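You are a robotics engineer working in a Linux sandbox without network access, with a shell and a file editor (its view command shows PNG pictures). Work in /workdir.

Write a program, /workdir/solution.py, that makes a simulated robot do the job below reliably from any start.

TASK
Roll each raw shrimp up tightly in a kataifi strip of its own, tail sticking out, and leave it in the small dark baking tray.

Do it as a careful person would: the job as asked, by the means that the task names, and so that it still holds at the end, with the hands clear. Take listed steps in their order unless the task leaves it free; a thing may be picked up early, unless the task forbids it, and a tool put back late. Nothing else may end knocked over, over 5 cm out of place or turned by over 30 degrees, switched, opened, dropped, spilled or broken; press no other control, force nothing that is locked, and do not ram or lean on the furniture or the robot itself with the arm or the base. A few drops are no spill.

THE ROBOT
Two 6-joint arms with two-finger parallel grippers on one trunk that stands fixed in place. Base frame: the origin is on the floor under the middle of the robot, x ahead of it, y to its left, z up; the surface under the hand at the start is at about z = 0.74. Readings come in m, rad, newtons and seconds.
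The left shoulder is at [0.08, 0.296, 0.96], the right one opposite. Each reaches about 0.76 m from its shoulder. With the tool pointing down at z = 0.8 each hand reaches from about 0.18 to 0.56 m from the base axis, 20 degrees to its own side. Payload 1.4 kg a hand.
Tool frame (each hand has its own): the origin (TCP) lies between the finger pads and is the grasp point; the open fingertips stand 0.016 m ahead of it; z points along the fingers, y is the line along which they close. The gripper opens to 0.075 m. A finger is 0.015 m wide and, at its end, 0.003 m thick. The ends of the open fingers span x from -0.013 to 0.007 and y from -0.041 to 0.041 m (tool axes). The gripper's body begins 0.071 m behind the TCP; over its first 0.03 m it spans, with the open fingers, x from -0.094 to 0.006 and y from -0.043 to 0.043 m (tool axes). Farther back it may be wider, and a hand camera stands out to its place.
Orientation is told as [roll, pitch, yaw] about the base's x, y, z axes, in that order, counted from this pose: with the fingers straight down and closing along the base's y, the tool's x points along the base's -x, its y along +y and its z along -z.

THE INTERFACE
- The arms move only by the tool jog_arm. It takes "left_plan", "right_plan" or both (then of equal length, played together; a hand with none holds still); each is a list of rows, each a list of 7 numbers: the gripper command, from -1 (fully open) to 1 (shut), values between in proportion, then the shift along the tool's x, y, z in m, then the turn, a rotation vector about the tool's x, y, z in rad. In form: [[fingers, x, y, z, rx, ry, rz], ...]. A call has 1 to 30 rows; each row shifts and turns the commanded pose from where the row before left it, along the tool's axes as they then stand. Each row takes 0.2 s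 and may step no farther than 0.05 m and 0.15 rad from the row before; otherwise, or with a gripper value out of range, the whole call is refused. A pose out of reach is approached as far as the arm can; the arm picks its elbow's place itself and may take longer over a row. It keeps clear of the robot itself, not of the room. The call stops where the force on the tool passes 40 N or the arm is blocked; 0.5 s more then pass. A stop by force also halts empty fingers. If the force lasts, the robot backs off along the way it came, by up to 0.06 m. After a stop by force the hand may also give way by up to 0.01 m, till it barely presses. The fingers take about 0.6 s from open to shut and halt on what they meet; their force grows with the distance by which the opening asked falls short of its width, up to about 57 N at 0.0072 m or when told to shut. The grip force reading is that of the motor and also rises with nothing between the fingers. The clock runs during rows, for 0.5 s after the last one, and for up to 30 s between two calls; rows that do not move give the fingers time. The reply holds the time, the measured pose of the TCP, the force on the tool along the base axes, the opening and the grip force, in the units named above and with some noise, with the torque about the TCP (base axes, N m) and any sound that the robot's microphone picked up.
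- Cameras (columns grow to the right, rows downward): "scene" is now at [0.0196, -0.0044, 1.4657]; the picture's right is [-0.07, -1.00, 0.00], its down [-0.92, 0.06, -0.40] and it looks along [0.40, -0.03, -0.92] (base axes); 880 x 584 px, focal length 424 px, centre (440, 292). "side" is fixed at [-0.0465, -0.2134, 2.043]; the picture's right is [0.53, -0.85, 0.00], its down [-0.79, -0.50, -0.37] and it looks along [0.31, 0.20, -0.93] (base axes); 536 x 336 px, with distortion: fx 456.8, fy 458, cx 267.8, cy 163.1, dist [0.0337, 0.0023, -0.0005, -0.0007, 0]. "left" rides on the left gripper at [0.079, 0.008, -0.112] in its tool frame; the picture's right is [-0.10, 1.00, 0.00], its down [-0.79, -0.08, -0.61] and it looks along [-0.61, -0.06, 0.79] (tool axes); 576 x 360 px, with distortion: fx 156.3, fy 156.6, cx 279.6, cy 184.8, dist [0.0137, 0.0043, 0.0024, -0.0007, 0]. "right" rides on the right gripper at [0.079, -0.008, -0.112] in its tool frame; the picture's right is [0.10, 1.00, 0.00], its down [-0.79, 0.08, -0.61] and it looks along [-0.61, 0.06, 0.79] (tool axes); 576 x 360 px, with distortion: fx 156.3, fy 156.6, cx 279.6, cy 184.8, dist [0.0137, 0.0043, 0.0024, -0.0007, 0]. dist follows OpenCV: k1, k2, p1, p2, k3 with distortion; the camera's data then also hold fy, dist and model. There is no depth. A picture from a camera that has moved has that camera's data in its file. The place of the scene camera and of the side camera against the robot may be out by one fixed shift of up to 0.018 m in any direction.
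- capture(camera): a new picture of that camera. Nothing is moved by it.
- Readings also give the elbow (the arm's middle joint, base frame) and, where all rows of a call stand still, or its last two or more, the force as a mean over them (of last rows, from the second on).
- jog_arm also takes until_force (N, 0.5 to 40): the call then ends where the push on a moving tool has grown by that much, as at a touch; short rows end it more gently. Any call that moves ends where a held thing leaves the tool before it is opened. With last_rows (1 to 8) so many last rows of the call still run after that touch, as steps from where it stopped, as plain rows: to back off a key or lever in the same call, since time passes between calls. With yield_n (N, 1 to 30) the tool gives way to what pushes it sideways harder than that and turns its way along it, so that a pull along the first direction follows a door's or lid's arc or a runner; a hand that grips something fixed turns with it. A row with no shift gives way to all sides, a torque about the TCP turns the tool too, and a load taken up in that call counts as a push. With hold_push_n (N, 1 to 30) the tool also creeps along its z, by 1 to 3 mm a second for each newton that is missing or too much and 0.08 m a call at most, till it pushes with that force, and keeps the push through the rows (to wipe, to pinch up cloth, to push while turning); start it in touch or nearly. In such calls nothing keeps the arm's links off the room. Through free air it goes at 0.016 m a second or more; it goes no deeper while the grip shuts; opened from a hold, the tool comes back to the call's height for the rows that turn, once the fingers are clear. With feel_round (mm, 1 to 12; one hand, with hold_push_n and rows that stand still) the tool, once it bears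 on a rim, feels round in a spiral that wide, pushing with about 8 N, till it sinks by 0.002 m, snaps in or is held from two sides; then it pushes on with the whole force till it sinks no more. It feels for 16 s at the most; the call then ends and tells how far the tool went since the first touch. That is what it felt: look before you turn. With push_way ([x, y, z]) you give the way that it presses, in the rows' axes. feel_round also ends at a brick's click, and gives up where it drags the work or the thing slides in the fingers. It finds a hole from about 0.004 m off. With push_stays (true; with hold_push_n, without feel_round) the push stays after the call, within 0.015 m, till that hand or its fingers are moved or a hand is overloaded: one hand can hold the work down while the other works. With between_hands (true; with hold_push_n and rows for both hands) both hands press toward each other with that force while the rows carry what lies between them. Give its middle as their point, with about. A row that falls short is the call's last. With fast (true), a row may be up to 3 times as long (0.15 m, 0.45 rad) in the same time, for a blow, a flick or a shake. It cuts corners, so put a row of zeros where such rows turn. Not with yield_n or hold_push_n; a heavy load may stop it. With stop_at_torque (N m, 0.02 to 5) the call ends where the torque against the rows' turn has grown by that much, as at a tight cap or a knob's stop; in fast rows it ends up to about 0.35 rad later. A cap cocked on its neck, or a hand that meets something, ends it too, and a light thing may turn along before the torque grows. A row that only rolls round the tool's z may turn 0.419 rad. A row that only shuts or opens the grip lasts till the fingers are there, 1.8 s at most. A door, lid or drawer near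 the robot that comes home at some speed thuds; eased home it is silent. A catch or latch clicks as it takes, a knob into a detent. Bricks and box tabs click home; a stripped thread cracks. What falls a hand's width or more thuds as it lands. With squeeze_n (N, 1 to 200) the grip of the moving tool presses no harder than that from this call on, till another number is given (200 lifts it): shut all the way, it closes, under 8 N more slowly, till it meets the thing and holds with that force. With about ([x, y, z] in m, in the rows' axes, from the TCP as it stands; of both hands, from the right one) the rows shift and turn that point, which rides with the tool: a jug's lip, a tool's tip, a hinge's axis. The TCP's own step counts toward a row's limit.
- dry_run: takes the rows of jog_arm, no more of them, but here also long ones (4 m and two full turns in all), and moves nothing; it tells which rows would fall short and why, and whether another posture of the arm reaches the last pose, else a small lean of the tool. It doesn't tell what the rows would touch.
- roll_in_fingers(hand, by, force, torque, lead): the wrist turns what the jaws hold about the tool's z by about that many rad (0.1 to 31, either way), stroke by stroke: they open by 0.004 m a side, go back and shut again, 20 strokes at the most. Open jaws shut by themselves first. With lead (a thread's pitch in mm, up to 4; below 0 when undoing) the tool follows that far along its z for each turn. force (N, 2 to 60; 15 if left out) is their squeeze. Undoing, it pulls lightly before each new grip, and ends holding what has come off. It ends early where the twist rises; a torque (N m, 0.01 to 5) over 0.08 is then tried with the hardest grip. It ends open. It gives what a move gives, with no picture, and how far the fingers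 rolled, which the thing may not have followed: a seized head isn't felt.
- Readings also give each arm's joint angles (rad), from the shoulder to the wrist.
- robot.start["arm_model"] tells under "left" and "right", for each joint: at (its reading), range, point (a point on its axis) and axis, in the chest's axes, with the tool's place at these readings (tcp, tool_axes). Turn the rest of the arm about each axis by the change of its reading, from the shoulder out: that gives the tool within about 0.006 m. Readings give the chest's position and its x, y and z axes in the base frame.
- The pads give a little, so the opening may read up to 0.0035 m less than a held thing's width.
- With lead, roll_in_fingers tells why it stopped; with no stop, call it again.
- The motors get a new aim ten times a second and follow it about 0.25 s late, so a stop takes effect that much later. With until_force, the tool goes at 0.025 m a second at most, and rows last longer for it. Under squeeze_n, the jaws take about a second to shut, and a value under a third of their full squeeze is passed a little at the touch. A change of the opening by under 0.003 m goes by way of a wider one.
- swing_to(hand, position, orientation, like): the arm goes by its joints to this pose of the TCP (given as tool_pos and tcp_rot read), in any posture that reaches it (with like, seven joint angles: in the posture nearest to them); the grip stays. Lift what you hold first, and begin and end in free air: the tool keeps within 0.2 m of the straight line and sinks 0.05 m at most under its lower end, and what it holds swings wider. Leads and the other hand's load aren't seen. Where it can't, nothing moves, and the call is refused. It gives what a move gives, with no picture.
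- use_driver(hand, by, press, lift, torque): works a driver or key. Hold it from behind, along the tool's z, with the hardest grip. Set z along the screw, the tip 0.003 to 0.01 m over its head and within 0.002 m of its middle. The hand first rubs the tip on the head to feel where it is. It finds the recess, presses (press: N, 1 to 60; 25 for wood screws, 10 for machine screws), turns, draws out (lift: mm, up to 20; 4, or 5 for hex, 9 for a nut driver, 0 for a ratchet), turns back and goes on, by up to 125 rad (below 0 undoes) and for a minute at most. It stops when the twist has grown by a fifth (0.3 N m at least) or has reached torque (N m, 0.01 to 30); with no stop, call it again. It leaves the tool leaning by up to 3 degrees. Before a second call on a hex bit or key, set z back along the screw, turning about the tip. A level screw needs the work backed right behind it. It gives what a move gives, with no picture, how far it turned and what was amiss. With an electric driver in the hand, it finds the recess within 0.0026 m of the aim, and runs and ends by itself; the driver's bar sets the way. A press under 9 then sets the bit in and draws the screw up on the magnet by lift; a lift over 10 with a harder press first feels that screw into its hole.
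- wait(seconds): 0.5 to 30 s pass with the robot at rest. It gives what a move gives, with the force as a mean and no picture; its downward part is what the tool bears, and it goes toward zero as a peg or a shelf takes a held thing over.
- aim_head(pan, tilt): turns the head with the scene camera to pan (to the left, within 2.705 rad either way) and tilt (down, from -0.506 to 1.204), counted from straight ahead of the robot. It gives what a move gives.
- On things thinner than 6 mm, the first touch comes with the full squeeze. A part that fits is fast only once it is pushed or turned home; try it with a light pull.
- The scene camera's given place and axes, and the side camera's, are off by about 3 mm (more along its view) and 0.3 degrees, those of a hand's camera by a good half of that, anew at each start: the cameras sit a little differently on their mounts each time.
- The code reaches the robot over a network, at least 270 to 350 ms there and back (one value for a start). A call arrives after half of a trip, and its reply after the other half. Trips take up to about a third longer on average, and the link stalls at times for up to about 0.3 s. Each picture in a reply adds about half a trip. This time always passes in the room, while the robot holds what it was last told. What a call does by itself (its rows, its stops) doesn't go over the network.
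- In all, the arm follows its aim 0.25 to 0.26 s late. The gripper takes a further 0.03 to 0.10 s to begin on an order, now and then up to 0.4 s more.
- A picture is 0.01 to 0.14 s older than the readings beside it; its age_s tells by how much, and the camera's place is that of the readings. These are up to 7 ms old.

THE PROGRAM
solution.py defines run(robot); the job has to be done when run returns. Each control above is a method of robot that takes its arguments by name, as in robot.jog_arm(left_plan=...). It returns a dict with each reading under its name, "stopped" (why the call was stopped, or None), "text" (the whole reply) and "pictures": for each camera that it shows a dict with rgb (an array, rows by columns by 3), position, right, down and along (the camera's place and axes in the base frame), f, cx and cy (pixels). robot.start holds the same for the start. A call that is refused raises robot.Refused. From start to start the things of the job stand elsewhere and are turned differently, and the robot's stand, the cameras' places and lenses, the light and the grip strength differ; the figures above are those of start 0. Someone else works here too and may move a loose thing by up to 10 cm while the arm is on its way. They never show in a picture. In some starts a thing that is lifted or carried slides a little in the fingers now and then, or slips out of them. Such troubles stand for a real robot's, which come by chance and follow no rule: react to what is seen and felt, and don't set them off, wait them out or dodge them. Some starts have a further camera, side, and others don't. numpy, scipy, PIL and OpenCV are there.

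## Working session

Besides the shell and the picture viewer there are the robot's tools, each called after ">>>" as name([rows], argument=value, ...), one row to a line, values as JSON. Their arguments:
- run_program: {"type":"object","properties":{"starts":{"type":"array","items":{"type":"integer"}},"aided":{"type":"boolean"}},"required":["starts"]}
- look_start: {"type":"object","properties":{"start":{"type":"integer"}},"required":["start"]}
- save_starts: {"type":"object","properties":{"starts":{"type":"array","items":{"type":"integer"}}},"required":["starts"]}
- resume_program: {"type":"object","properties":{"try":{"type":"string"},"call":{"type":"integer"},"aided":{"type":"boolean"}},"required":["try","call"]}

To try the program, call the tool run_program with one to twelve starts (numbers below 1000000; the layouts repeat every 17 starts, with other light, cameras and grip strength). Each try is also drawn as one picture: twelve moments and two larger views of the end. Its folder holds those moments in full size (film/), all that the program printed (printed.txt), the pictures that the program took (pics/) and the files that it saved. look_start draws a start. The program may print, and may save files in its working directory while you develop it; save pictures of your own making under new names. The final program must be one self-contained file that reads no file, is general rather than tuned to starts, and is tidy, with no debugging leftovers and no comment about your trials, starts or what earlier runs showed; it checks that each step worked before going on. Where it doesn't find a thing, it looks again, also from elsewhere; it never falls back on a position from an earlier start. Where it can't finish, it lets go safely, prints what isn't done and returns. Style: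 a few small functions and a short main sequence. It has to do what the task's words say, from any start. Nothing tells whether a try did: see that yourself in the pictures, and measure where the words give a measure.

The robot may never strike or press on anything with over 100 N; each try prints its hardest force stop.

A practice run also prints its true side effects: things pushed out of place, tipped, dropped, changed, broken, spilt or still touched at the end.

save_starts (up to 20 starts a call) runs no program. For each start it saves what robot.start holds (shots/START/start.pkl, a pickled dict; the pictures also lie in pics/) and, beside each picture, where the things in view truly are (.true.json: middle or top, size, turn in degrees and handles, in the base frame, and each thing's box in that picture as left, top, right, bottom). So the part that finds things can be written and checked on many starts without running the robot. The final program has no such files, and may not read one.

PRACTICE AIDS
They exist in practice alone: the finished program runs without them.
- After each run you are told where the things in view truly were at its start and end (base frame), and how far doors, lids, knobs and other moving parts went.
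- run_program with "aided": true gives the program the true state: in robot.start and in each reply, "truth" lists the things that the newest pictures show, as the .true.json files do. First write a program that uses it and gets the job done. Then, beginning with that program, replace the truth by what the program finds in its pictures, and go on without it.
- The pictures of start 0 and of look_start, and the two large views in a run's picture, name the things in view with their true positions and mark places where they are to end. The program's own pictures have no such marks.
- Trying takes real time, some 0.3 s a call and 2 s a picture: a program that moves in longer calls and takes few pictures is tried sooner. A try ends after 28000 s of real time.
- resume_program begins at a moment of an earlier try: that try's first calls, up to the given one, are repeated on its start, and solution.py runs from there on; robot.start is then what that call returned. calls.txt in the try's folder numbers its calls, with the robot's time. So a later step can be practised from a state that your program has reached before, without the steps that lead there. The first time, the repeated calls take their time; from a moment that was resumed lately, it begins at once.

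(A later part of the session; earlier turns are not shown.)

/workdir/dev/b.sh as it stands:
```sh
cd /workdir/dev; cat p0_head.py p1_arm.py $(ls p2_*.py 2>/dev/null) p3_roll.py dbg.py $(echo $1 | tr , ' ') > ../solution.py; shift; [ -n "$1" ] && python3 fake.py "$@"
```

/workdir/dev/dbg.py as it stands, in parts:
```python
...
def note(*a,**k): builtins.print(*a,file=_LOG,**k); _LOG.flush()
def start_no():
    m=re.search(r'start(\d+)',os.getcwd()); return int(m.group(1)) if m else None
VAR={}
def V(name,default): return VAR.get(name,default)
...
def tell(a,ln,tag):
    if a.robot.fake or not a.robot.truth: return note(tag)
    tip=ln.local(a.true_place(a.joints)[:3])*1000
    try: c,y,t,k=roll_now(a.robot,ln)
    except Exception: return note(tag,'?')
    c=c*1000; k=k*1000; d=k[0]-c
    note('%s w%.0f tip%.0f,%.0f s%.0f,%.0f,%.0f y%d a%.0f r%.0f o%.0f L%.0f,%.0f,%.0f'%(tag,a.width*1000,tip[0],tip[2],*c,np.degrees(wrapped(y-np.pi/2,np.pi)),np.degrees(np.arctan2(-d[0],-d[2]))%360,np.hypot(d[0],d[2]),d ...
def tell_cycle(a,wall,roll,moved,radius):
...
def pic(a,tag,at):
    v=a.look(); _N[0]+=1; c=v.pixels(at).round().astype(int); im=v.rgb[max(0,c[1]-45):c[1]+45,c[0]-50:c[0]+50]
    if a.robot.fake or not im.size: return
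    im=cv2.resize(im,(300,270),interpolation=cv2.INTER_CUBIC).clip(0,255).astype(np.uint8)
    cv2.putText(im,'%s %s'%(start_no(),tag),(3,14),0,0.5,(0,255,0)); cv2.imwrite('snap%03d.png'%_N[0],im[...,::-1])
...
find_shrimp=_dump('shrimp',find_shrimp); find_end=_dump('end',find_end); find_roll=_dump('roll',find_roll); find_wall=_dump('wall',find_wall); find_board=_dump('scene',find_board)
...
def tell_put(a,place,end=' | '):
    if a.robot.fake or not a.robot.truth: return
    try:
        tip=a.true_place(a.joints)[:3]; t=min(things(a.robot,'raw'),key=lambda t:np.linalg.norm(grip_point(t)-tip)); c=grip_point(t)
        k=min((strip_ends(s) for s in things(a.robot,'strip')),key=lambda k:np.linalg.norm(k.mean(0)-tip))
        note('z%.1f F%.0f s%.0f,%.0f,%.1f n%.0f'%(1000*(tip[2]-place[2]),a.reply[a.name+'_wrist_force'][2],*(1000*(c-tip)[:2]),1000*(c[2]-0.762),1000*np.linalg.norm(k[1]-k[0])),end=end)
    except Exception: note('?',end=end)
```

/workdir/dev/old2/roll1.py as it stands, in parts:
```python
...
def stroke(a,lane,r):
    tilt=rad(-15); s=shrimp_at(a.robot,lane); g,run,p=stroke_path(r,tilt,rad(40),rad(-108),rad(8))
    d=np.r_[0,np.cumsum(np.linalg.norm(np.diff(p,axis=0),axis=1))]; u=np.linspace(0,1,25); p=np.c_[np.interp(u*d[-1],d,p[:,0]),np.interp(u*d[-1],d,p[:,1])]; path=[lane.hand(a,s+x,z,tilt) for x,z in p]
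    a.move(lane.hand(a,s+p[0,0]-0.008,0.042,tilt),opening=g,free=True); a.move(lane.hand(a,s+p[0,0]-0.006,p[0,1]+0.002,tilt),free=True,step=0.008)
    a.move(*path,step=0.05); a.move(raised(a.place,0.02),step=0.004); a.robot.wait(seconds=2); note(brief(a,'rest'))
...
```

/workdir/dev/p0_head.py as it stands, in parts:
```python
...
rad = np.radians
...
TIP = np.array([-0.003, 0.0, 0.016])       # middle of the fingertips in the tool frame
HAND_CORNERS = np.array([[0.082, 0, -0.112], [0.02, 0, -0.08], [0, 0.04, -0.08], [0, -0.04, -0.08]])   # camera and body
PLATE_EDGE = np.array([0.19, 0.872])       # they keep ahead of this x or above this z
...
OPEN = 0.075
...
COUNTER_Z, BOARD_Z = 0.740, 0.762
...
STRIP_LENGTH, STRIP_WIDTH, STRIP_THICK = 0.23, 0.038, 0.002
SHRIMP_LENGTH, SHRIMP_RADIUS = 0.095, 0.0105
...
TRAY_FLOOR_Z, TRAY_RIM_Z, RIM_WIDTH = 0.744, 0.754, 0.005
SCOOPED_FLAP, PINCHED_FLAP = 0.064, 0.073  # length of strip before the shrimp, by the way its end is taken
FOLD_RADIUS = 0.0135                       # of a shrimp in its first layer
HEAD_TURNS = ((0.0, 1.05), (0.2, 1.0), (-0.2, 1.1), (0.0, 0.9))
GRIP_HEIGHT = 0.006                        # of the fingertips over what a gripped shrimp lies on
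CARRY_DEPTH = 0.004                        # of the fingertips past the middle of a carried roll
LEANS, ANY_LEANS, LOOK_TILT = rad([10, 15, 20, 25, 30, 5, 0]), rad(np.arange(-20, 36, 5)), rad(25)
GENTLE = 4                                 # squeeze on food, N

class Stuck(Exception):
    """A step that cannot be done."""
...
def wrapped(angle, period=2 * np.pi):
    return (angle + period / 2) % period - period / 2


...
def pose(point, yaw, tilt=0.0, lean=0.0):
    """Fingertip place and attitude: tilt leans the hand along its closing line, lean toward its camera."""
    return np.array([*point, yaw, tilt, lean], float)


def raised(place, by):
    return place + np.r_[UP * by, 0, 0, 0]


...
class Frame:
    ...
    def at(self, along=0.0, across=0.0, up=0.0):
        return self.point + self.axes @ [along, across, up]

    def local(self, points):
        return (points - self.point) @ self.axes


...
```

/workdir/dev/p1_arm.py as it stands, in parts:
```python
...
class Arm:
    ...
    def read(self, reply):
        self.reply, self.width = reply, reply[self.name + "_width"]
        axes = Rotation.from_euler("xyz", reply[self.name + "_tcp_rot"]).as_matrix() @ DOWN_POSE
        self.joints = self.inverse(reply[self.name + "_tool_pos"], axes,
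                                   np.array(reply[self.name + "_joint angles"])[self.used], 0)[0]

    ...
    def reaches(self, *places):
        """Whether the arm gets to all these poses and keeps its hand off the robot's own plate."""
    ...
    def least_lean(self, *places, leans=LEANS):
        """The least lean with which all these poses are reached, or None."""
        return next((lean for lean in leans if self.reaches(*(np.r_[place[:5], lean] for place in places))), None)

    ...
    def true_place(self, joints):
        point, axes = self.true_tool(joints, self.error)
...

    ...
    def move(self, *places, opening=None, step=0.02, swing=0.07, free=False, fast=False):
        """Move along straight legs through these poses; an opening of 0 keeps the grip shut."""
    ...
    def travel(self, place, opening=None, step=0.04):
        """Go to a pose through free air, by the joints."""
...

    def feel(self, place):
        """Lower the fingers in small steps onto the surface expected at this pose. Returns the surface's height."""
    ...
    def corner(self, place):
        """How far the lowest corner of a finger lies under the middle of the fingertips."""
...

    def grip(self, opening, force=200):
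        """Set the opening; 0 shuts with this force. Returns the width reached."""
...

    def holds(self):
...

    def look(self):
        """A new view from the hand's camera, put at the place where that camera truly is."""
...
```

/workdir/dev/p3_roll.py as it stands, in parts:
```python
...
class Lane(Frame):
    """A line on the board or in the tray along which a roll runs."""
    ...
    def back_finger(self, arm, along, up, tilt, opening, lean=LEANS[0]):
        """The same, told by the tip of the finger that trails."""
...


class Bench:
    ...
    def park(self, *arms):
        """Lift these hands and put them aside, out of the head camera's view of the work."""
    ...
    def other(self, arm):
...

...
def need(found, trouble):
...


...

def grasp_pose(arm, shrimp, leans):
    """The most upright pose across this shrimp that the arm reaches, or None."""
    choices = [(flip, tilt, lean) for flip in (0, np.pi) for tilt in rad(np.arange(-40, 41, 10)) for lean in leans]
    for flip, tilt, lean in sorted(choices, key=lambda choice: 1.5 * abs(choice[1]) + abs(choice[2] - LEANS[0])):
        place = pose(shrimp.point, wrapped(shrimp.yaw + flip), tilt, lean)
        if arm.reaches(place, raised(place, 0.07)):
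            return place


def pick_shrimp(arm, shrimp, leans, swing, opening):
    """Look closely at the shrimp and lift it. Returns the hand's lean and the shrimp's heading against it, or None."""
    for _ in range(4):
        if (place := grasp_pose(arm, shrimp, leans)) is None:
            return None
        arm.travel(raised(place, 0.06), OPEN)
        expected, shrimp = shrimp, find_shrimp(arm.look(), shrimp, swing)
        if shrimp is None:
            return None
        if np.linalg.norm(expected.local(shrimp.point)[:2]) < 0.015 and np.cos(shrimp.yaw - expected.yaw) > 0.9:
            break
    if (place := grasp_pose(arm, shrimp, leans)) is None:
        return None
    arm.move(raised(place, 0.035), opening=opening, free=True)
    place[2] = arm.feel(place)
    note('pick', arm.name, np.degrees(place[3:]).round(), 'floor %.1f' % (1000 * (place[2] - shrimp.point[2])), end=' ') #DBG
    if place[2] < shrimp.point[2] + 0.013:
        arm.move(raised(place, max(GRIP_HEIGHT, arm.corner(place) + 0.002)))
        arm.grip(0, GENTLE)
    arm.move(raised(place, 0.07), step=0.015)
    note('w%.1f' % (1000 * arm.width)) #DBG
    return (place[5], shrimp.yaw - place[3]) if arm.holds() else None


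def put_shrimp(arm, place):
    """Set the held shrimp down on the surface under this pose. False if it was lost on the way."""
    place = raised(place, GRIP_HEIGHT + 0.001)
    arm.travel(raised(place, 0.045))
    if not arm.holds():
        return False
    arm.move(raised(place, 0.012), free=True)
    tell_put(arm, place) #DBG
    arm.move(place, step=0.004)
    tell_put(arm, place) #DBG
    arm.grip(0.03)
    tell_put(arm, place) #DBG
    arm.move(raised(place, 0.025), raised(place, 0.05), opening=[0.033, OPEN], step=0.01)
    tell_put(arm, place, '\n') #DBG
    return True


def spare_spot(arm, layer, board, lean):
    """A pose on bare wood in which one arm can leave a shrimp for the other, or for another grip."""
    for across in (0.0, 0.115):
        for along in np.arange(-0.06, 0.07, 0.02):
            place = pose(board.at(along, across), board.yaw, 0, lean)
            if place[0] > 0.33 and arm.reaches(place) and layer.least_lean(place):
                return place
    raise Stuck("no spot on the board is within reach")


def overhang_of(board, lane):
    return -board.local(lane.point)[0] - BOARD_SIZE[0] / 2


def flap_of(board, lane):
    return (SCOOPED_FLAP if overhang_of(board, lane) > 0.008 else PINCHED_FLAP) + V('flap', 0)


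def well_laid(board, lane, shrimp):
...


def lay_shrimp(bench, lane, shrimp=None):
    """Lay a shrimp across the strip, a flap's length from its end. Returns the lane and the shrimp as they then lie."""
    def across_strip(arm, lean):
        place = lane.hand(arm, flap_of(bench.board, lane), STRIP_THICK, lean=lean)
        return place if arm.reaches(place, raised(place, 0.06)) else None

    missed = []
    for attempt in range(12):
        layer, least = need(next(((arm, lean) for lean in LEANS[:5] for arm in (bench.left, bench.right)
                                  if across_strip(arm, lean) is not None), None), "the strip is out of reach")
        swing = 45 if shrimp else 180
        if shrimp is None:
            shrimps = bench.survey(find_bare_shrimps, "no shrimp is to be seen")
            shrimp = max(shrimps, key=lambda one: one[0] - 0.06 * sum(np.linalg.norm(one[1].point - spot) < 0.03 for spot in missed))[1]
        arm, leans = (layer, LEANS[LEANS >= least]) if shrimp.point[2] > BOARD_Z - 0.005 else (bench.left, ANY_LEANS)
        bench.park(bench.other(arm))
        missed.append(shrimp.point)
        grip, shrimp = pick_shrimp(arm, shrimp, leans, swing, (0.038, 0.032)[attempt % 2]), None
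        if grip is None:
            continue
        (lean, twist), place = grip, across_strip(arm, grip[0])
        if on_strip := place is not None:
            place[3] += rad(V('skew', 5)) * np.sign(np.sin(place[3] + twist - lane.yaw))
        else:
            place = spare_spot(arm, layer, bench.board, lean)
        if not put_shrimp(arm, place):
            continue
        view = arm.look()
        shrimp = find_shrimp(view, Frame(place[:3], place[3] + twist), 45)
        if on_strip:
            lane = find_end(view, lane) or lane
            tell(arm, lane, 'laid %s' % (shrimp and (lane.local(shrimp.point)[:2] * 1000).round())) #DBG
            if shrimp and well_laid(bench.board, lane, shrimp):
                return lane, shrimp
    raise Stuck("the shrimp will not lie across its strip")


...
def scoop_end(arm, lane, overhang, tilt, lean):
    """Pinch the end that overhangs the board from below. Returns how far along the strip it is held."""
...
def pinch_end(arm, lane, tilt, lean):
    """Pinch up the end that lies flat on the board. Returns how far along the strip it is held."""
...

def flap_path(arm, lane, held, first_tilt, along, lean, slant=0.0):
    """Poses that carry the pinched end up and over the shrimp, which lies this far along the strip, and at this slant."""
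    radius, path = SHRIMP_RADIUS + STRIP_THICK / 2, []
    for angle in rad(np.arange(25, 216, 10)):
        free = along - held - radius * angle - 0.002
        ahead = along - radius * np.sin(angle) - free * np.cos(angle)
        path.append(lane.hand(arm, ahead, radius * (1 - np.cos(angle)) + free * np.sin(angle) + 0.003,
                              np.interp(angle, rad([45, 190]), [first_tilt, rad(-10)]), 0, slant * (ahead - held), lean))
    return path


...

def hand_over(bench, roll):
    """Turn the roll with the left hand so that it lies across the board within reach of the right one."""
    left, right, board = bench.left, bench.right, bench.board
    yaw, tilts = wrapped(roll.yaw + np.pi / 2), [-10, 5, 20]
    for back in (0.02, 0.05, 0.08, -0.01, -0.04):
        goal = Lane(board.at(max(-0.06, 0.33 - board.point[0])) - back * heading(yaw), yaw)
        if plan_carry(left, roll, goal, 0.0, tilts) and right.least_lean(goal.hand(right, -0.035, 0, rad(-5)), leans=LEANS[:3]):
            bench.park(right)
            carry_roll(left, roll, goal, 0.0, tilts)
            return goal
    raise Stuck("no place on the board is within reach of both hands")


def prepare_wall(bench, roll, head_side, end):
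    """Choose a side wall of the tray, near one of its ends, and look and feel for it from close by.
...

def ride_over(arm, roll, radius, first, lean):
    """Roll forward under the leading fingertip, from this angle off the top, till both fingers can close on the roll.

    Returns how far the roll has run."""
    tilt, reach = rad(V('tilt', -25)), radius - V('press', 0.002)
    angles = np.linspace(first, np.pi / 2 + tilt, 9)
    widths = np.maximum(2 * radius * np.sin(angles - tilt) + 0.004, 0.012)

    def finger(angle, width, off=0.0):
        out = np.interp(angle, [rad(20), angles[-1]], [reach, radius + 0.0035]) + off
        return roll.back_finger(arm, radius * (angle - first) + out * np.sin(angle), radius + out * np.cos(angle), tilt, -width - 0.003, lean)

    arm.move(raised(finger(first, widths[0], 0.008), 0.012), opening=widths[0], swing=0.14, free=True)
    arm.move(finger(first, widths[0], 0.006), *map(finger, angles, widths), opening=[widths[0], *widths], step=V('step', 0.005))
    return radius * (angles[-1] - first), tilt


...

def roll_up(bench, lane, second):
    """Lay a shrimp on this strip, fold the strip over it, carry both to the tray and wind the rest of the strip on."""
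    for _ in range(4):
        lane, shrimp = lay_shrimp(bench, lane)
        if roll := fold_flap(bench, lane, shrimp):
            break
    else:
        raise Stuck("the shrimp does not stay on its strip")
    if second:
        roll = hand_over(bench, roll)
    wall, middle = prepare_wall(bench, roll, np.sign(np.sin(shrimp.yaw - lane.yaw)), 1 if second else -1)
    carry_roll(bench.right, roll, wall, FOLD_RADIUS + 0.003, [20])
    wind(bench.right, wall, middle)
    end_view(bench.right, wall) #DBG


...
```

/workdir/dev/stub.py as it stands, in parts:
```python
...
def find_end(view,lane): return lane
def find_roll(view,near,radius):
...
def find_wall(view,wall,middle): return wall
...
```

```bash
cd /workdir/dev; python3 - <<'E'
s=open('p0_head.py').read()
s=s.replace('''HAND_CORNERS = np.array([[0.082, 0, -0.112], [0.02, 0, -0.08], [0, 0.04, -0.08], [0, -0.04, -0.08]])   # camera and body''',
'''HAND_CORNERS = np.array([[0.082, 0, -0.112], [-0.094, 0, -0.08], [0, 0.04, -0.08], [0, -0.04, -0.08]])   # camera and body''')
s=s.replace('''SCOOPED_FLAP, PINCHED_FLAP = 0.064, 0.073  # length of strip before the shrimp, by the way its end is taken
''','''FLAP = 0.068                               # length of strip before the shrimp
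''')
s=s.replace('''CARRY_DEPTH = 0.004  ''','''CARRY_DEPTH = 0.002  ''')
s=s.replace('''GENTLE = 4 ''','''FIRST_TILT, LAST_TILT = rad(-18), rad(42)  # between which the hand turns a roll that it holds
WALL_GAP = 0.003                           # left between a roll and the tray's wall
GENTLE = 4 ''')
open('p0_head.py','w').write(s)

s=open('p3_roll.py').read()
a=s.index('    arm.move(raised(place, 0.035), opening=opening, free=True)'); b=s.index('def spare_spot')
s=s[:a]+'''    arm.move(raised(place, 0.035), opening=opening, free=True)
    if on_board := place[2] > BOARD_Z - 0.005:
        place[2] = BOARD_Z + STRIP_THICK / 2
        arm.move(raised(place, arm.corner(place) + 0.015), free=True)
    else:
        place[2] = arm.feel(place)
    note('pick', arm.name, np.degrees(place[3:]).round(), 'floor %.1f' % (1000 * (place[2] - shrimp.point[2])), end=' ') #DBG
    if place[2] < shrimp.point[2] + 0.013:
        arm.move(raised(place, max(GRIP_HEIGHT, arm.corner(place) + 0.002)), step=0.005)
        arm.grip(0, GENTLE)
        note('z%.1f w%.1f' % (1000 * (arm.true_place(arm.joints)[2] - place[2]), 1000 * arm.width), end=' ') #DBG
    arm.move(raised(place, 0.07), step=0.015)
    note('w%.1f' % (1000 * arm.width)) #DBG
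    return (place[5], shrimp.yaw - place[3]) if arm.holds() else None


def put_shrimp(arm, place):
    """Let the held shrimp go just over the surface under this pose. False if it was lost on the way."""
    place = raised(place, GRIP_HEIGHT + 0.0035)
    arm.travel(raised(place, 0.045))
    if not arm.holds():
        return False
    arm.move(raised(place, 0.012), free=True)
    arm.move(place, step=0.004)
    tell_put(arm, place) #DBG
    let_go(arm, raised(place, 0.025), raised(place, 0.05), opening=OPEN)
    tell_put(arm, place, '\\n') #DBG
    return True


def let_go(arm, *places, opening):
    """Open a little, draw the fingers off what they held, then open wide on the way to the last pose."""
    narrow = arm.width + 0.008
    arm.grip(narrow)
    arm.move(*places, opening=[narrow, opening], step=[0.008, 0.02], swing=0.14, free=True)


'''+s[b:]
a=s.index('def flap_of'); b=s.index('def lay_shrimp')
s=s[:a]+'''def well_laid(lane, shrimp):
    along, across, _ = lane.local(shrimp.point)
    return abs(along - V('flap', FLAP)) < 0.005 and abs(across) < 0.007 and abs(np.cos(shrimp.yaw - lane.yaw)) < 0.14


'''+s[b:]
s=s.replace("lane.hand(arm, flap_of(bench.board, lane), STRIP_THICK, lean=lean)","lane.hand(arm, V('flap', FLAP), STRIP_THICK, lean=lean)")
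s=s.replace('''            shrimp = max(shrimps, key=lambda one: one[0] - 0.06 * sum(np.linalg.norm(one[1].point - spot) < 0.03 for spot in missed))[1]
''','''            shrimp = max(shrimps, key=lambda one: one[0] + 0.15 * on_board(one[1].point)
                         - 0.06 * sum(np.linalg.norm(one[1].point - spot) < 0.03 for spot in missed))[1]
''')
s=s.replace("if shrimp.point[2] > BOARD_Z - 0.005 else (bench.left","if on_board(shrimp.point) else (bench.left")
s=s.replace("if on_board := place[2] > BOARD_Z - 0.005:","if on_board(place):")
s=s.replace('''def grasp_pose(''','''def on_board(point):
    return point[2] > BOARD_Z - 0.005


def grasp_pose(''')
s=s.replace('''        if on_strip := place is not None:
            place[3] += rad(V('skew', 5)) * np.sign(np.sin(place[3] + twist - lane.yaw))
        else:
''','''        if not (on_strip := place is not None):
''')
s=s.replace("well_laid(bench.board, lane, shrimp)","well_laid(lane, shrimp)")
a=s.index('def flap_path'); b=s.index('def hand_over')
s=s[:a]+'''def flap_path(arm, lane, held, first_tilt, along, lean):
    """Poses and openings that stand the pinched flap up against the shrimp, let it go and brush it over with the finger behind it."""
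    radius, tilt, wide, path = SHRIMP_RADIUS + STRIP_THICK / 2, rad(-10), 0.06, []
    for angle in rad(np.arange(25, 96, 10)):
        free = along - held - radius * angle - 0.002
        tip = along - radius * np.sin(angle) - free * np.cos(angle), radius * (1 - np.cos(angle)) + free * np.sin(angle) + 0.003
        path.append((lane.hand(arm, *tip, np.interp(angle, rad([45, 95]), [first_tilt, tilt]), lean=lean), 0.002))
    for width, ahead, up in ((0.015, tip[0] - along, tip[1]), (0.03, tip[0] - along, tip[1] - 0.004), (0.045, -0.012, 0.03),
                             (wide, -0.008, 0.0285), (wide, 0.005, 0.0275), (wide, 0.015, 0.024), (wide, 0.021, 0.019)):
        path.append((lane.back_finger(arm, along + ahead, up, tilt, width, lean), width))
    return zip(*path)


def plan_fold(bench, lane, margin=0.0):
    """The arm, tilt and lean with which the strip's end can be taken and folded over, or None."""
    arms = (bench.right, bench.left) if bench.board.local(lane.point)[1] < 0 else (bench.left, bench.right)
    for tilt in rad([-40, -35, -30] if overhang_of(bench.board, lane) > 0.008 else [-5]):
        for lean in np.sort(LEANS)[1:]:
            for arm in arms:
                if arm.reaches(lane.hand(arm, 0.005 - margin, 0, tilt, lean=lean), lane.hand(arm, 0.01, 0.05, tilt, lean=lean),
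                               *next(flap_path(arm, lane, 0.01, tilt, FLAP, lean))[::7]):
                    return arm, tilt, lean


def fold_flap(bench, lane, shrimp):
    """Fold the strip's end over the shrimp. Returns a lane that starts under the shrimp, or None if that has moved."""
    arm, tilt, lean = need(plan_fold(bench, lane) or plan_fold(bench, lane, -0.01), "the strip's end is out of reach")
    bench.park(bench.other(arm))
    along, slant = lane.local(shrimp.point)[0], wrapped(shrimp.yaw - lane.yaw - np.pi / 2, np.pi)
    for _ in range(3):
        arm.travel(lane.hand(arm, 0.01, 0.05, tilt, lean=lean), OPEN)
        view = arm.look()
        lane = need(find_end(view, lane), "the strip's end is not to be seen")
        seen = find_shrimp(view, shrimp, 30)
        if seen is None or np.linalg.norm(shrimp.local(seen.point)[:2]) > 0.02:
            return None
        overhang = overhang_of(bench.board, lane)
        held = scoop_end(arm, lane, overhang, tilt, lean) if tilt < rad(-10) else pinch_end(arm, lane, tilt, lean)
        tell(arm, lane, 'held %s %d %d over%.0f' % (arm.name, np.degrees(tilt), np.degrees(lean), 1000 * overhang)) #DBG
        places, openings = flap_path(arm, lane, held, tilt, along, lean)
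        arm.move(*places, opening=openings, step=0.008)
        tell(arm, lane, 'brushed') #DBG
        roll = Lane(lane.at(along), lane.yaw + slant)
        arm.move(arm.place + np.r_[lane.axes @ [0.015, 0, 0.03], 0, 0, 0], roll.hand(arm, 0, 0.06, lean=lean),
                 opening=[arm.opening, OPEN], step=[0.01, 0.02], free=True)
        tell(arm, lane, 'folded') #DBG
        side_view(arm, roll, 'fold') #DBG
        if roll := find_roll(arm.look(), roll, FOLD_RADIUS):
            return roll
    raise Stuck("the strip's end cannot be folded over the shrimp")


# ---------------------------------------------------------------- carrying and winding

def reach_over(arm, roll, radius, first, tilt, lean, press):
    """Lead one fingertip over the roll, from this angle off its top, till both fingers can close on it.

    A fingertip that presses rolls it forward; one that does not just brushes the flap down. Returns how far the roll has run."""
    angles = np.linspace(first, np.pi / 2 + tilt, 9)
    runs = radius * (angles - first) * (press > 0)
    outs = radius + np.interp(angles, [max(first, 0) + rad(20), angles[-1]], [-press, 0.0035])
    widths = np.maximum(2 * radius * np.sin(angles - tilt) + 0.004, 0.012)

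    def finger(angle, run, out, width):
        return roll.back_finger(arm, run + out * np.sin(angle), radius + out * np.cos(angle), tilt, -width - 0.003, lean)

    arm.move(raised(finger(first, 0, radius + 0.008, widths[0]), 0.012), opening=widths[0], swing=0.14, free=True)
    arm.move(finger(first, 0, radius + 0.005, widths[0]), *map(finger, angles, runs, outs, widths), opening=[widths[0], *widths], step=0.005)
    return runs[-1]


def carry_legs(arm, roll, goal, along, aside, tilts, lean):
    """Poses that lift a roll till its loose end hangs, that begin to lay this end out, and that bring the roll down."""
    start, end = partial(roll.hand, arm, lean=lean), partial(goal.hand, arm, lean=lean)
    loose = STRIP_LENGTH - FLAP
    return ([start(-0.035, 0, tilts[0]), start(-0.035, 0.06, tilts[0]), start(0.02, 0.05, tilts[0]), start(0.03, loose + 0.025, tilts[0])],
            [end(along + loose + 0.03, loose + 0.04, tilts[1], across=aside)],
            [end(along + 0.055, 0.045, tilts[2], across=aside / 4), end(along + 0.014, 0.025, tilts[2]), end(along, 0.013, tilts[2])])


def plan_carry(arm, roll, goal, along, last_tilts):
    """The tilts for the three legs and the lean with which the arm can carry this roll, or None."""
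    for lean in LEANS:
        tilts = [next((tilt for tilt in rad(choices) if arm.reaches(*carry_legs(arm, roll, goal, along, 0, [tilt] * 3, lean)[leg])), None)
                 for leg, choices in enumerate((V('pinch', [-25, -15, -5]), [0, -20, 20, -35], last_tilts))]
        if None not in tilts:
            return tilts, lean


def carry_roll(arm, roll, goal, along, aside, last_tilts):
    """Take the folded shrimp by its sleeve and set it down so far along the goal lane, its loose end so far aside."""
    tilts, lean = need(plan_carry(arm, roll, goal, along, last_tilts), "the roll cannot be carried within reach")
    behind = carry_legs(arm, roll, goal, along, aside, tilts, lean)[0][0]
    arm.travel(raised(behind, 0.06), 0.004)
    roll.point[2] = arm.feel(behind)
    note('carry', arm.name, np.degrees([*tilts, lean]).round(), 'floor %.1f' % (1000 * (roll.point[2] - BOARD_Z))) #DBG
    arm.move(raised(behind, 0.055))
    for _ in range(4):
        arm.move(roll.hand(arm, 0, 0.06, tilts[0], lean=lean), opening=OPEN, free=True)
        roll = need(find_roll(arm.look(), roll, FOLD_RADIUS), "the folded shrimp is not to be seen")
        lifting, hanging, laying = carry_legs(arm, roll, goal, along, aside, tilts, lean)
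        arm.move(roll.hand(arm, -0.03, 0.06, tilts[0], lean=lean), opening=0.012)
        reach_over(arm, roll, FOLD_RADIUS, rad(-60), tilts[0], lean, -0.002)
        arm.move(roll.hand(arm, 0, FOLD_RADIUS, tilts[0], CARRY_DEPTH, lean=lean), step=0.002)
        tell(arm, roll, 'swept') #DBG
        radius = arm.grip(0, GENTLE) / 2 + 0.001
        tell(arm, roll, 'pinched') #DBG
        if arm.width > 0.02 and arm.move(*lifting[2:]) and arm.holds():
            break
        arm.grip(0.04)
    else:
        raise Stuck("the folded shrimp cannot be lifted")
    arm.travel(*hanging)
    arm.move(*laying[:2], free=True, step=[0.014, 0.01])
    tell(arm, goal, 'over') #DBG
    if not arm.holds():
        raise Stuck("the folded shrimp slipped out of the fingers")
    hand = partial(goal.hand, arm, tilt=tilts[2], lean=lean)
    arm.move(hand(along + 0.003, radius + 0.006, depth=CARRY_DEPTH), hand(along, radius + 0.001, depth=CARRY_DEPTH), step=0.004)
    tell(arm, goal, 'down') #DBG
    let_go(arm, hand(along, radius, depth=-0.022), hand(along, radius, depth=-0.035), opening=0.06)
    tell(arm, goal, 'left') #DBG
    side_view(arm, Lane(goal.at(along), goal.yaw), 'left') #DBG


'''+s[b:]
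s=s.replace("carry_roll(left, roll, goal, 0.0, tilts)","carry_roll(left, roll, goal, 0.0, 0.0, tilts)")
a=s.index('def ride_over'); b=s.index('def roll_up')
s=s[:a]+'''def stroke(arm, wall, roll, radius, length, lean):
    """Roll the roll forward by about this length and bring it back to the wall. Returns its radius as the fingers felt it."""
    turning = length / radius - np.pi / 2
    first = np.clip(LAST_TILT - turning, rad(-55), rad(30))
    last = np.clip(turning + first, rad(20), LAST_TILT)
    hand, across = partial(roll.hand, arm, lean=lean), wall.local(roll.point)[1]
    back = partial(wall.hand, arm, across=across - np.clip(0.3 * across, -0.004, 0.004), lean=lean)
    run = reach_over(arm, roll, radius, first, FIRST_TILT, lean, V('press', 0.002))
    tell(arm, roll, '  rode %.0f' % (1000 * run)) #DBG
    if arm.grip(0, GENTLE) < 0.02:
        note('MISSED %.0f' % (1000 * arm.width)) #DBG
        let_go(arm, hand(run, radius, FIRST_TILT, -0.022), back(radius, radius, LOOK_TILT, -0.035), opening=0.06)
        return radius
    radius, tilts = arm.width / 2 + 0.001, np.linspace(FIRST_TILT, last, 8)
    rolling = [hand(run + radius * (tilt - FIRST_TILT), radius + up, tilt, -0.001) for tilt, up in zip(tilts, np.linspace(0, 0.002, 8))]
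    along = radius + V('gap', WALL_GAP)
    arm.move(*rolling[1:], raised(rolling[-1], 0.004), back(along, radius + 0.006, last, -0.001), back(along, radius + 0.0015, last, -0.001),
             step=0.006, swing=0.2)
    tell(arm, wall, '  back') #DBG
    let_go(arm, back(along, radius, last, -0.022), back(along, radius, LOOK_TILT, -0.035), opening=0.06)
    return radius


def wind(arm, wall, middle):
    """Roll forward and draw back to the wall, which keeps the roll from unwinding, until no strip is left."""
    radius, across, least, idle = FOLD_RADIUS, 0.0, STRIP_LENGTH, 0
    lean = need(arm.least_lean(wall.hand(arm, 0.0, 0.02, FIRST_TILT), wall.hand(arm, 0.015, 0.013, LAST_TILT),
                               wall.hand(arm, 0.06, 0.013, LAST_TILT), leans=np.sort(LEANS)), "the tray is out of reach")
    note('lean %.0f' % np.degrees(lean)) #DBG
    arm.move(wall.hand(arm, radius, radius, LOOK_TILT, -0.035, lean=lean), opening=0.06, free=True)
    for _ in range(V('cycles', 20)):
        view = arm.look()
        seen = find_wall(view, wall, middle) or wall
        moved = wall.local(seen.point)[0] #DBG
        wall = Lane(seen.point, wall.yaw + 0.5 * (seen.yaw - wall.yaw))
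        roll = need(find_roll(view, Lane(wall.at(radius, across), wall.yaw), radius), "the roll is not to be seen in the tray")
        tell_cycle(arm, wall, roll, moved, radius) #DBG
        least, idle = roll.loose, (idle + 1 if roll.loose > least - 0.006 else 0)
        if roll.loose < (0.025 if idle < 2 else 0.032):
            return
        along, across, _ = wall.local(roll.point)
        roll = Lane(wall.at(max(along + 0.003, radius), across), wall.yaw)
        radius = stroke(arm, wall, roll, radius, least - 0.006 + 0.008 * idle * (least > 0.032), lean)
    raise Stuck("the strip does not wind up")


'''+s[b:]
s=s.replace('''    wall, middle = prepare_wall(bench, roll, np.sign(np.sin(shrimp.yaw - lane.yaw)), 1 if second else -1)
    carry_roll(bench.right, roll, wall, FOLD_RADIUS + 0.003, [20])
''','''    head_side = np.sign(np.sin(shrimp.yaw - lane.yaw))
    wall, middle = prepare_wall(bench, roll, head_side, 1 if second else -1)
    carry_roll(bench.right, roll, wall, FOLD_RADIUS + WALL_GAP, -head_side * V('aside', 0.01), [42, 35])
''')
open('p3_roll.py','w').write(s)
s=open('dbg.py').read()
s+='''def side_view(a,ln,tag):
    if not V('views',0): return
    here,op=a.place,a.opening; lean=a.least_lean(ln.hand(a,0.0,0.06),leans=rad([45,40,35,30,25,20]))
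    if lean:
        a.move(raised(here,0.015),ln.hand(a,0.0,0.06,lean=lean),opening=0.075,swing=0.14); pic(a,tag,ln.at(0,0,0.015)); a.move(raised(here,0.015),here,opening=op,swing=0.14)
'''
open('dbg.py','w').write(s)
E
cat > v3.py <<'E'
_i=[0,1,2,4,5,6,7,8,10,11,12,13].index((start_no() or 0)%17) if start_no() is not None else 0; VAR.update(rolls=(0,),flap=[0.064,0.071][_i%2],pinch=[[-28,-20,-12,-5],[-15,-5]][_i//2%2],cycles=9,views=1); note(VAR)
E
echo "" > empty.py; sh b.sh stub.py 0 1 2 3 4 5 6 7 8 9 10 11 12 13 14 15 16 2>&1 | cut -c1-330
```

```text
== 0 time 315 way -1 t48|p L [-34  0 10] z76 w250 w250|held R -5 5 over-215|c R [-5 0 42 10]|lean 0|p L [-76  0 10] z84 w250 w250|held L -5 5 over-215|c L [ -5 -20 -10 10]|c R [-5 0 42 15]|lean 0  
== 1 time 354 way 1 t50|p L [-88  0 10] z77 w250 w250|p R [ 1 0 10] 10 z47 w250 w250|held R -40 5 over17|c R [-25  0 42 10]|lean 0|p L [46 0 10] z87 w250 w250|held L -40 5 over16|c L [-25  0  5 10]|c R [-25 -20 42 10]|lean 0  
== 2 time 348 way 1 t48|p L [17 0 10] z82 w250 w250|p R [-3 0 10] 10 z46 w250 w250|held R -40 5 over16|c R [-25  0 42 10]|lean 0|p L [44 10 30] z121 w250 w250|held L -40 5 over16|c L [-25 20 20 10]|c R [-25  0 42 10]|lean 10  
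== 3 time 323 way -1 t51|p L [-41  0 -5] z75 w250 w250|held R -5 5 over-214|c R [-5 0 42 10]|lean 0|p L [96 0 10] z79 w250 w250|held L -5 5 over-214|c L [ -5 -20 -10 10]|c R [-5 0 42 15]|lean 0  
== 4 time 320 way -1 t49|p L [-66  0 10] z79 w250 w250|held R -5 5 over-215|c R [-5 0 42 10]|lean 0|p L [90 0 10] z87 w250 w250|held L -5 5 over-215|c L [ -5 -20 -10 10]|c R [-5 0 42 10]|lean 0  
== 5 time 342 way -1 t51|p L [-42  0 10] z81 w250 w250|p R [-10  0 10] 10 z50 w250 w250|held R -5 5 over-215|c R [-5 0 42 10]|lean 0|p L [73 0 10] z89 w250 w250|held L -5 20 over-214|c L [ -5 -20 -10 20]|c R [-5 0 42 10]|lean 0  
== 6 time 363 way 1 t47|p L [86 0 10] z81 w250 w250|p R [ 2 0 10] 10 z50 w250 w250|held L -40 25 over16|c R [-25  0 42 10]|lean 0|p L [-100  0  10] z84 w250 w250|held R -35 20 over16|c L [-25  0  5 10]|c R [-25  0 42 10]|lean 0  
== 7 time 347 way 1 t49|p L [-45  0 10] z78 w250 w250|p R [-5 0 10] 10 z48 w250 w250|held R -40 5 over15|c R [-25  0 42 10]|lean 0|p L [22 0 10] z83 w250 w250|held L -40 5 over16|c L [-25  0  5 10]|c R [-25  0 42 10]|lean 10  
== 8 time 340 way -1 t48|p L [37 0 10] z77 w250 w250|p R [ 2 0 10] 10 z50 w250 w250|held R -5 5 over-214|c R [-5 0 42 10]|lean 0|p L [-122  0  10] z83 w250 w250|held L -5 14 over-214|c L [ -5 -35 -10 15]|c R [-15  0 42 10]|lean 0  
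== 9 time 346 way -1 t49|p L [89 0 10] z71 w250 w250|p R [ 0 0 10] 10 z50 w250 w250|held R -5 5 over-214|c R [-5 0 42 10]|lean 0|p L [84 0 10] z88 w250 w250|held L -5 14 over-213|c L [ -5 -35 -10 20]|c R [-15  0 42 10]|lean 0  
== 10 time 342 way -1 t51|p L [-62  0 10] z75 w250 w250|p R [ 4 0 10] 10 z50 w250 w250|held R -5 5 over-214|c R [-5 0 42 10]|lean 0|p L [-107  0  10] z91 w250 w250|held L -5 5 over-214|c L [ -5 -35 -10 10]|c R [-15  0 42 10]|lean 0  
== 11 time 362 way 1 t50|p L [-66  0 10] z77 w250 w250|p R [10 0 10] 10 z50 w250 w250|held R -40 5 over15|c R [-25  0 42 10]|lean 0|p L [19 0 10] z83 w250 w250|held R -40 5 over15|c L [-25  0  5 10]|c R [-25  0 42 10]|lean 0  
== 12 time 325 way 1 t47|p L [-96  0 10] z78 w250 w250|held R -40 5 over15|c R [-25  0 42 10]|lean 0|p L [56 0 10] z84 w250 w250|held L -40 5 over16|c L [-25  0 -10 10]|c R [-25 -20 42 10]|lean 5  
== 13 time 307 way -1 t47|p L [-42  0 10] z76 w250 w250|held L -5 5 over-214|c R [-5 0 42 20]|lean 0|p L [-85  0 10] z84 w250 w250|held L -5 5 over-215|c L [ -5 -20 -10 10]|c R [-5 0 42 25]|lean 0  
== 14 time 325 way -1 t51|p L [-36  0 10] z78 w250 w250|held R -5 5 over-214|c R [-5 0 42 10]|lean 0|p L [113  0 10] z82 w250 w250|held L -5 5 over-214|c L [ -5 -35 -10 10]|c R [-5 0 42 10]|lean 0  
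== 15 time 332 way 1 t48|p L [48 0 10] z80 w250 w250|held R -40 5 over17|c R [-25  0 42 10]|lean 0|p L [66 10 15] z103 w250 w250|held L -40 5 over16|c L [-25  0 -10 10]|c R [-25 -35 42 10]|lean 5  
== 16 time 320 way -1 t48|p L [101  0 10] z70 w250 w250|held R -5 5 over-214|c R [-5 0 42 10]|lean 0|p L [-69  0 10] z83 w250 w250|held L -5 5 over-214|c L [ -5 -35 -10 10]|c R [-5 0 42 10]|lean 0  
```

```bash
cd /workdir/dev; sed -i 's/V(.pinch., \[-25, -15, -5\])/V("pinch", [-25, -20, -15, -10, -5])/' p3_roll.py; cat > v3.py <<'E'
_i=[0,4,5,8,10,3,1,2,6,7,11,12].index((start_no() or 0)%17) if start_no() is not None else 0; VAR.update(rolls=(0,),flap=[0.064,0.071][_i%2],pinch=[[-28,-20,-15,-10,-5],[-15,-10,-5]][_i//2%2],cycles=9,views=1); note(VAR)
E
sh b.sh stub.py,v3.py 0 1 2>&1 | cut -c1-330; sh b.sh v3.py
```

```text
== 0 time 188 way -1 t48|p L [-34  0 10] z76 w250 w250|held R -5 5 over-215|c R [-5 0 42 10]|lean 0  
== 1 time 220 way 1 t50|p L [-88  0 10] z77 w250 w250|p R [ 1 0 10] 10 z47 w250 w250|held R -40 5 over17|c R [-28  0 42 10]|lean 0  
```

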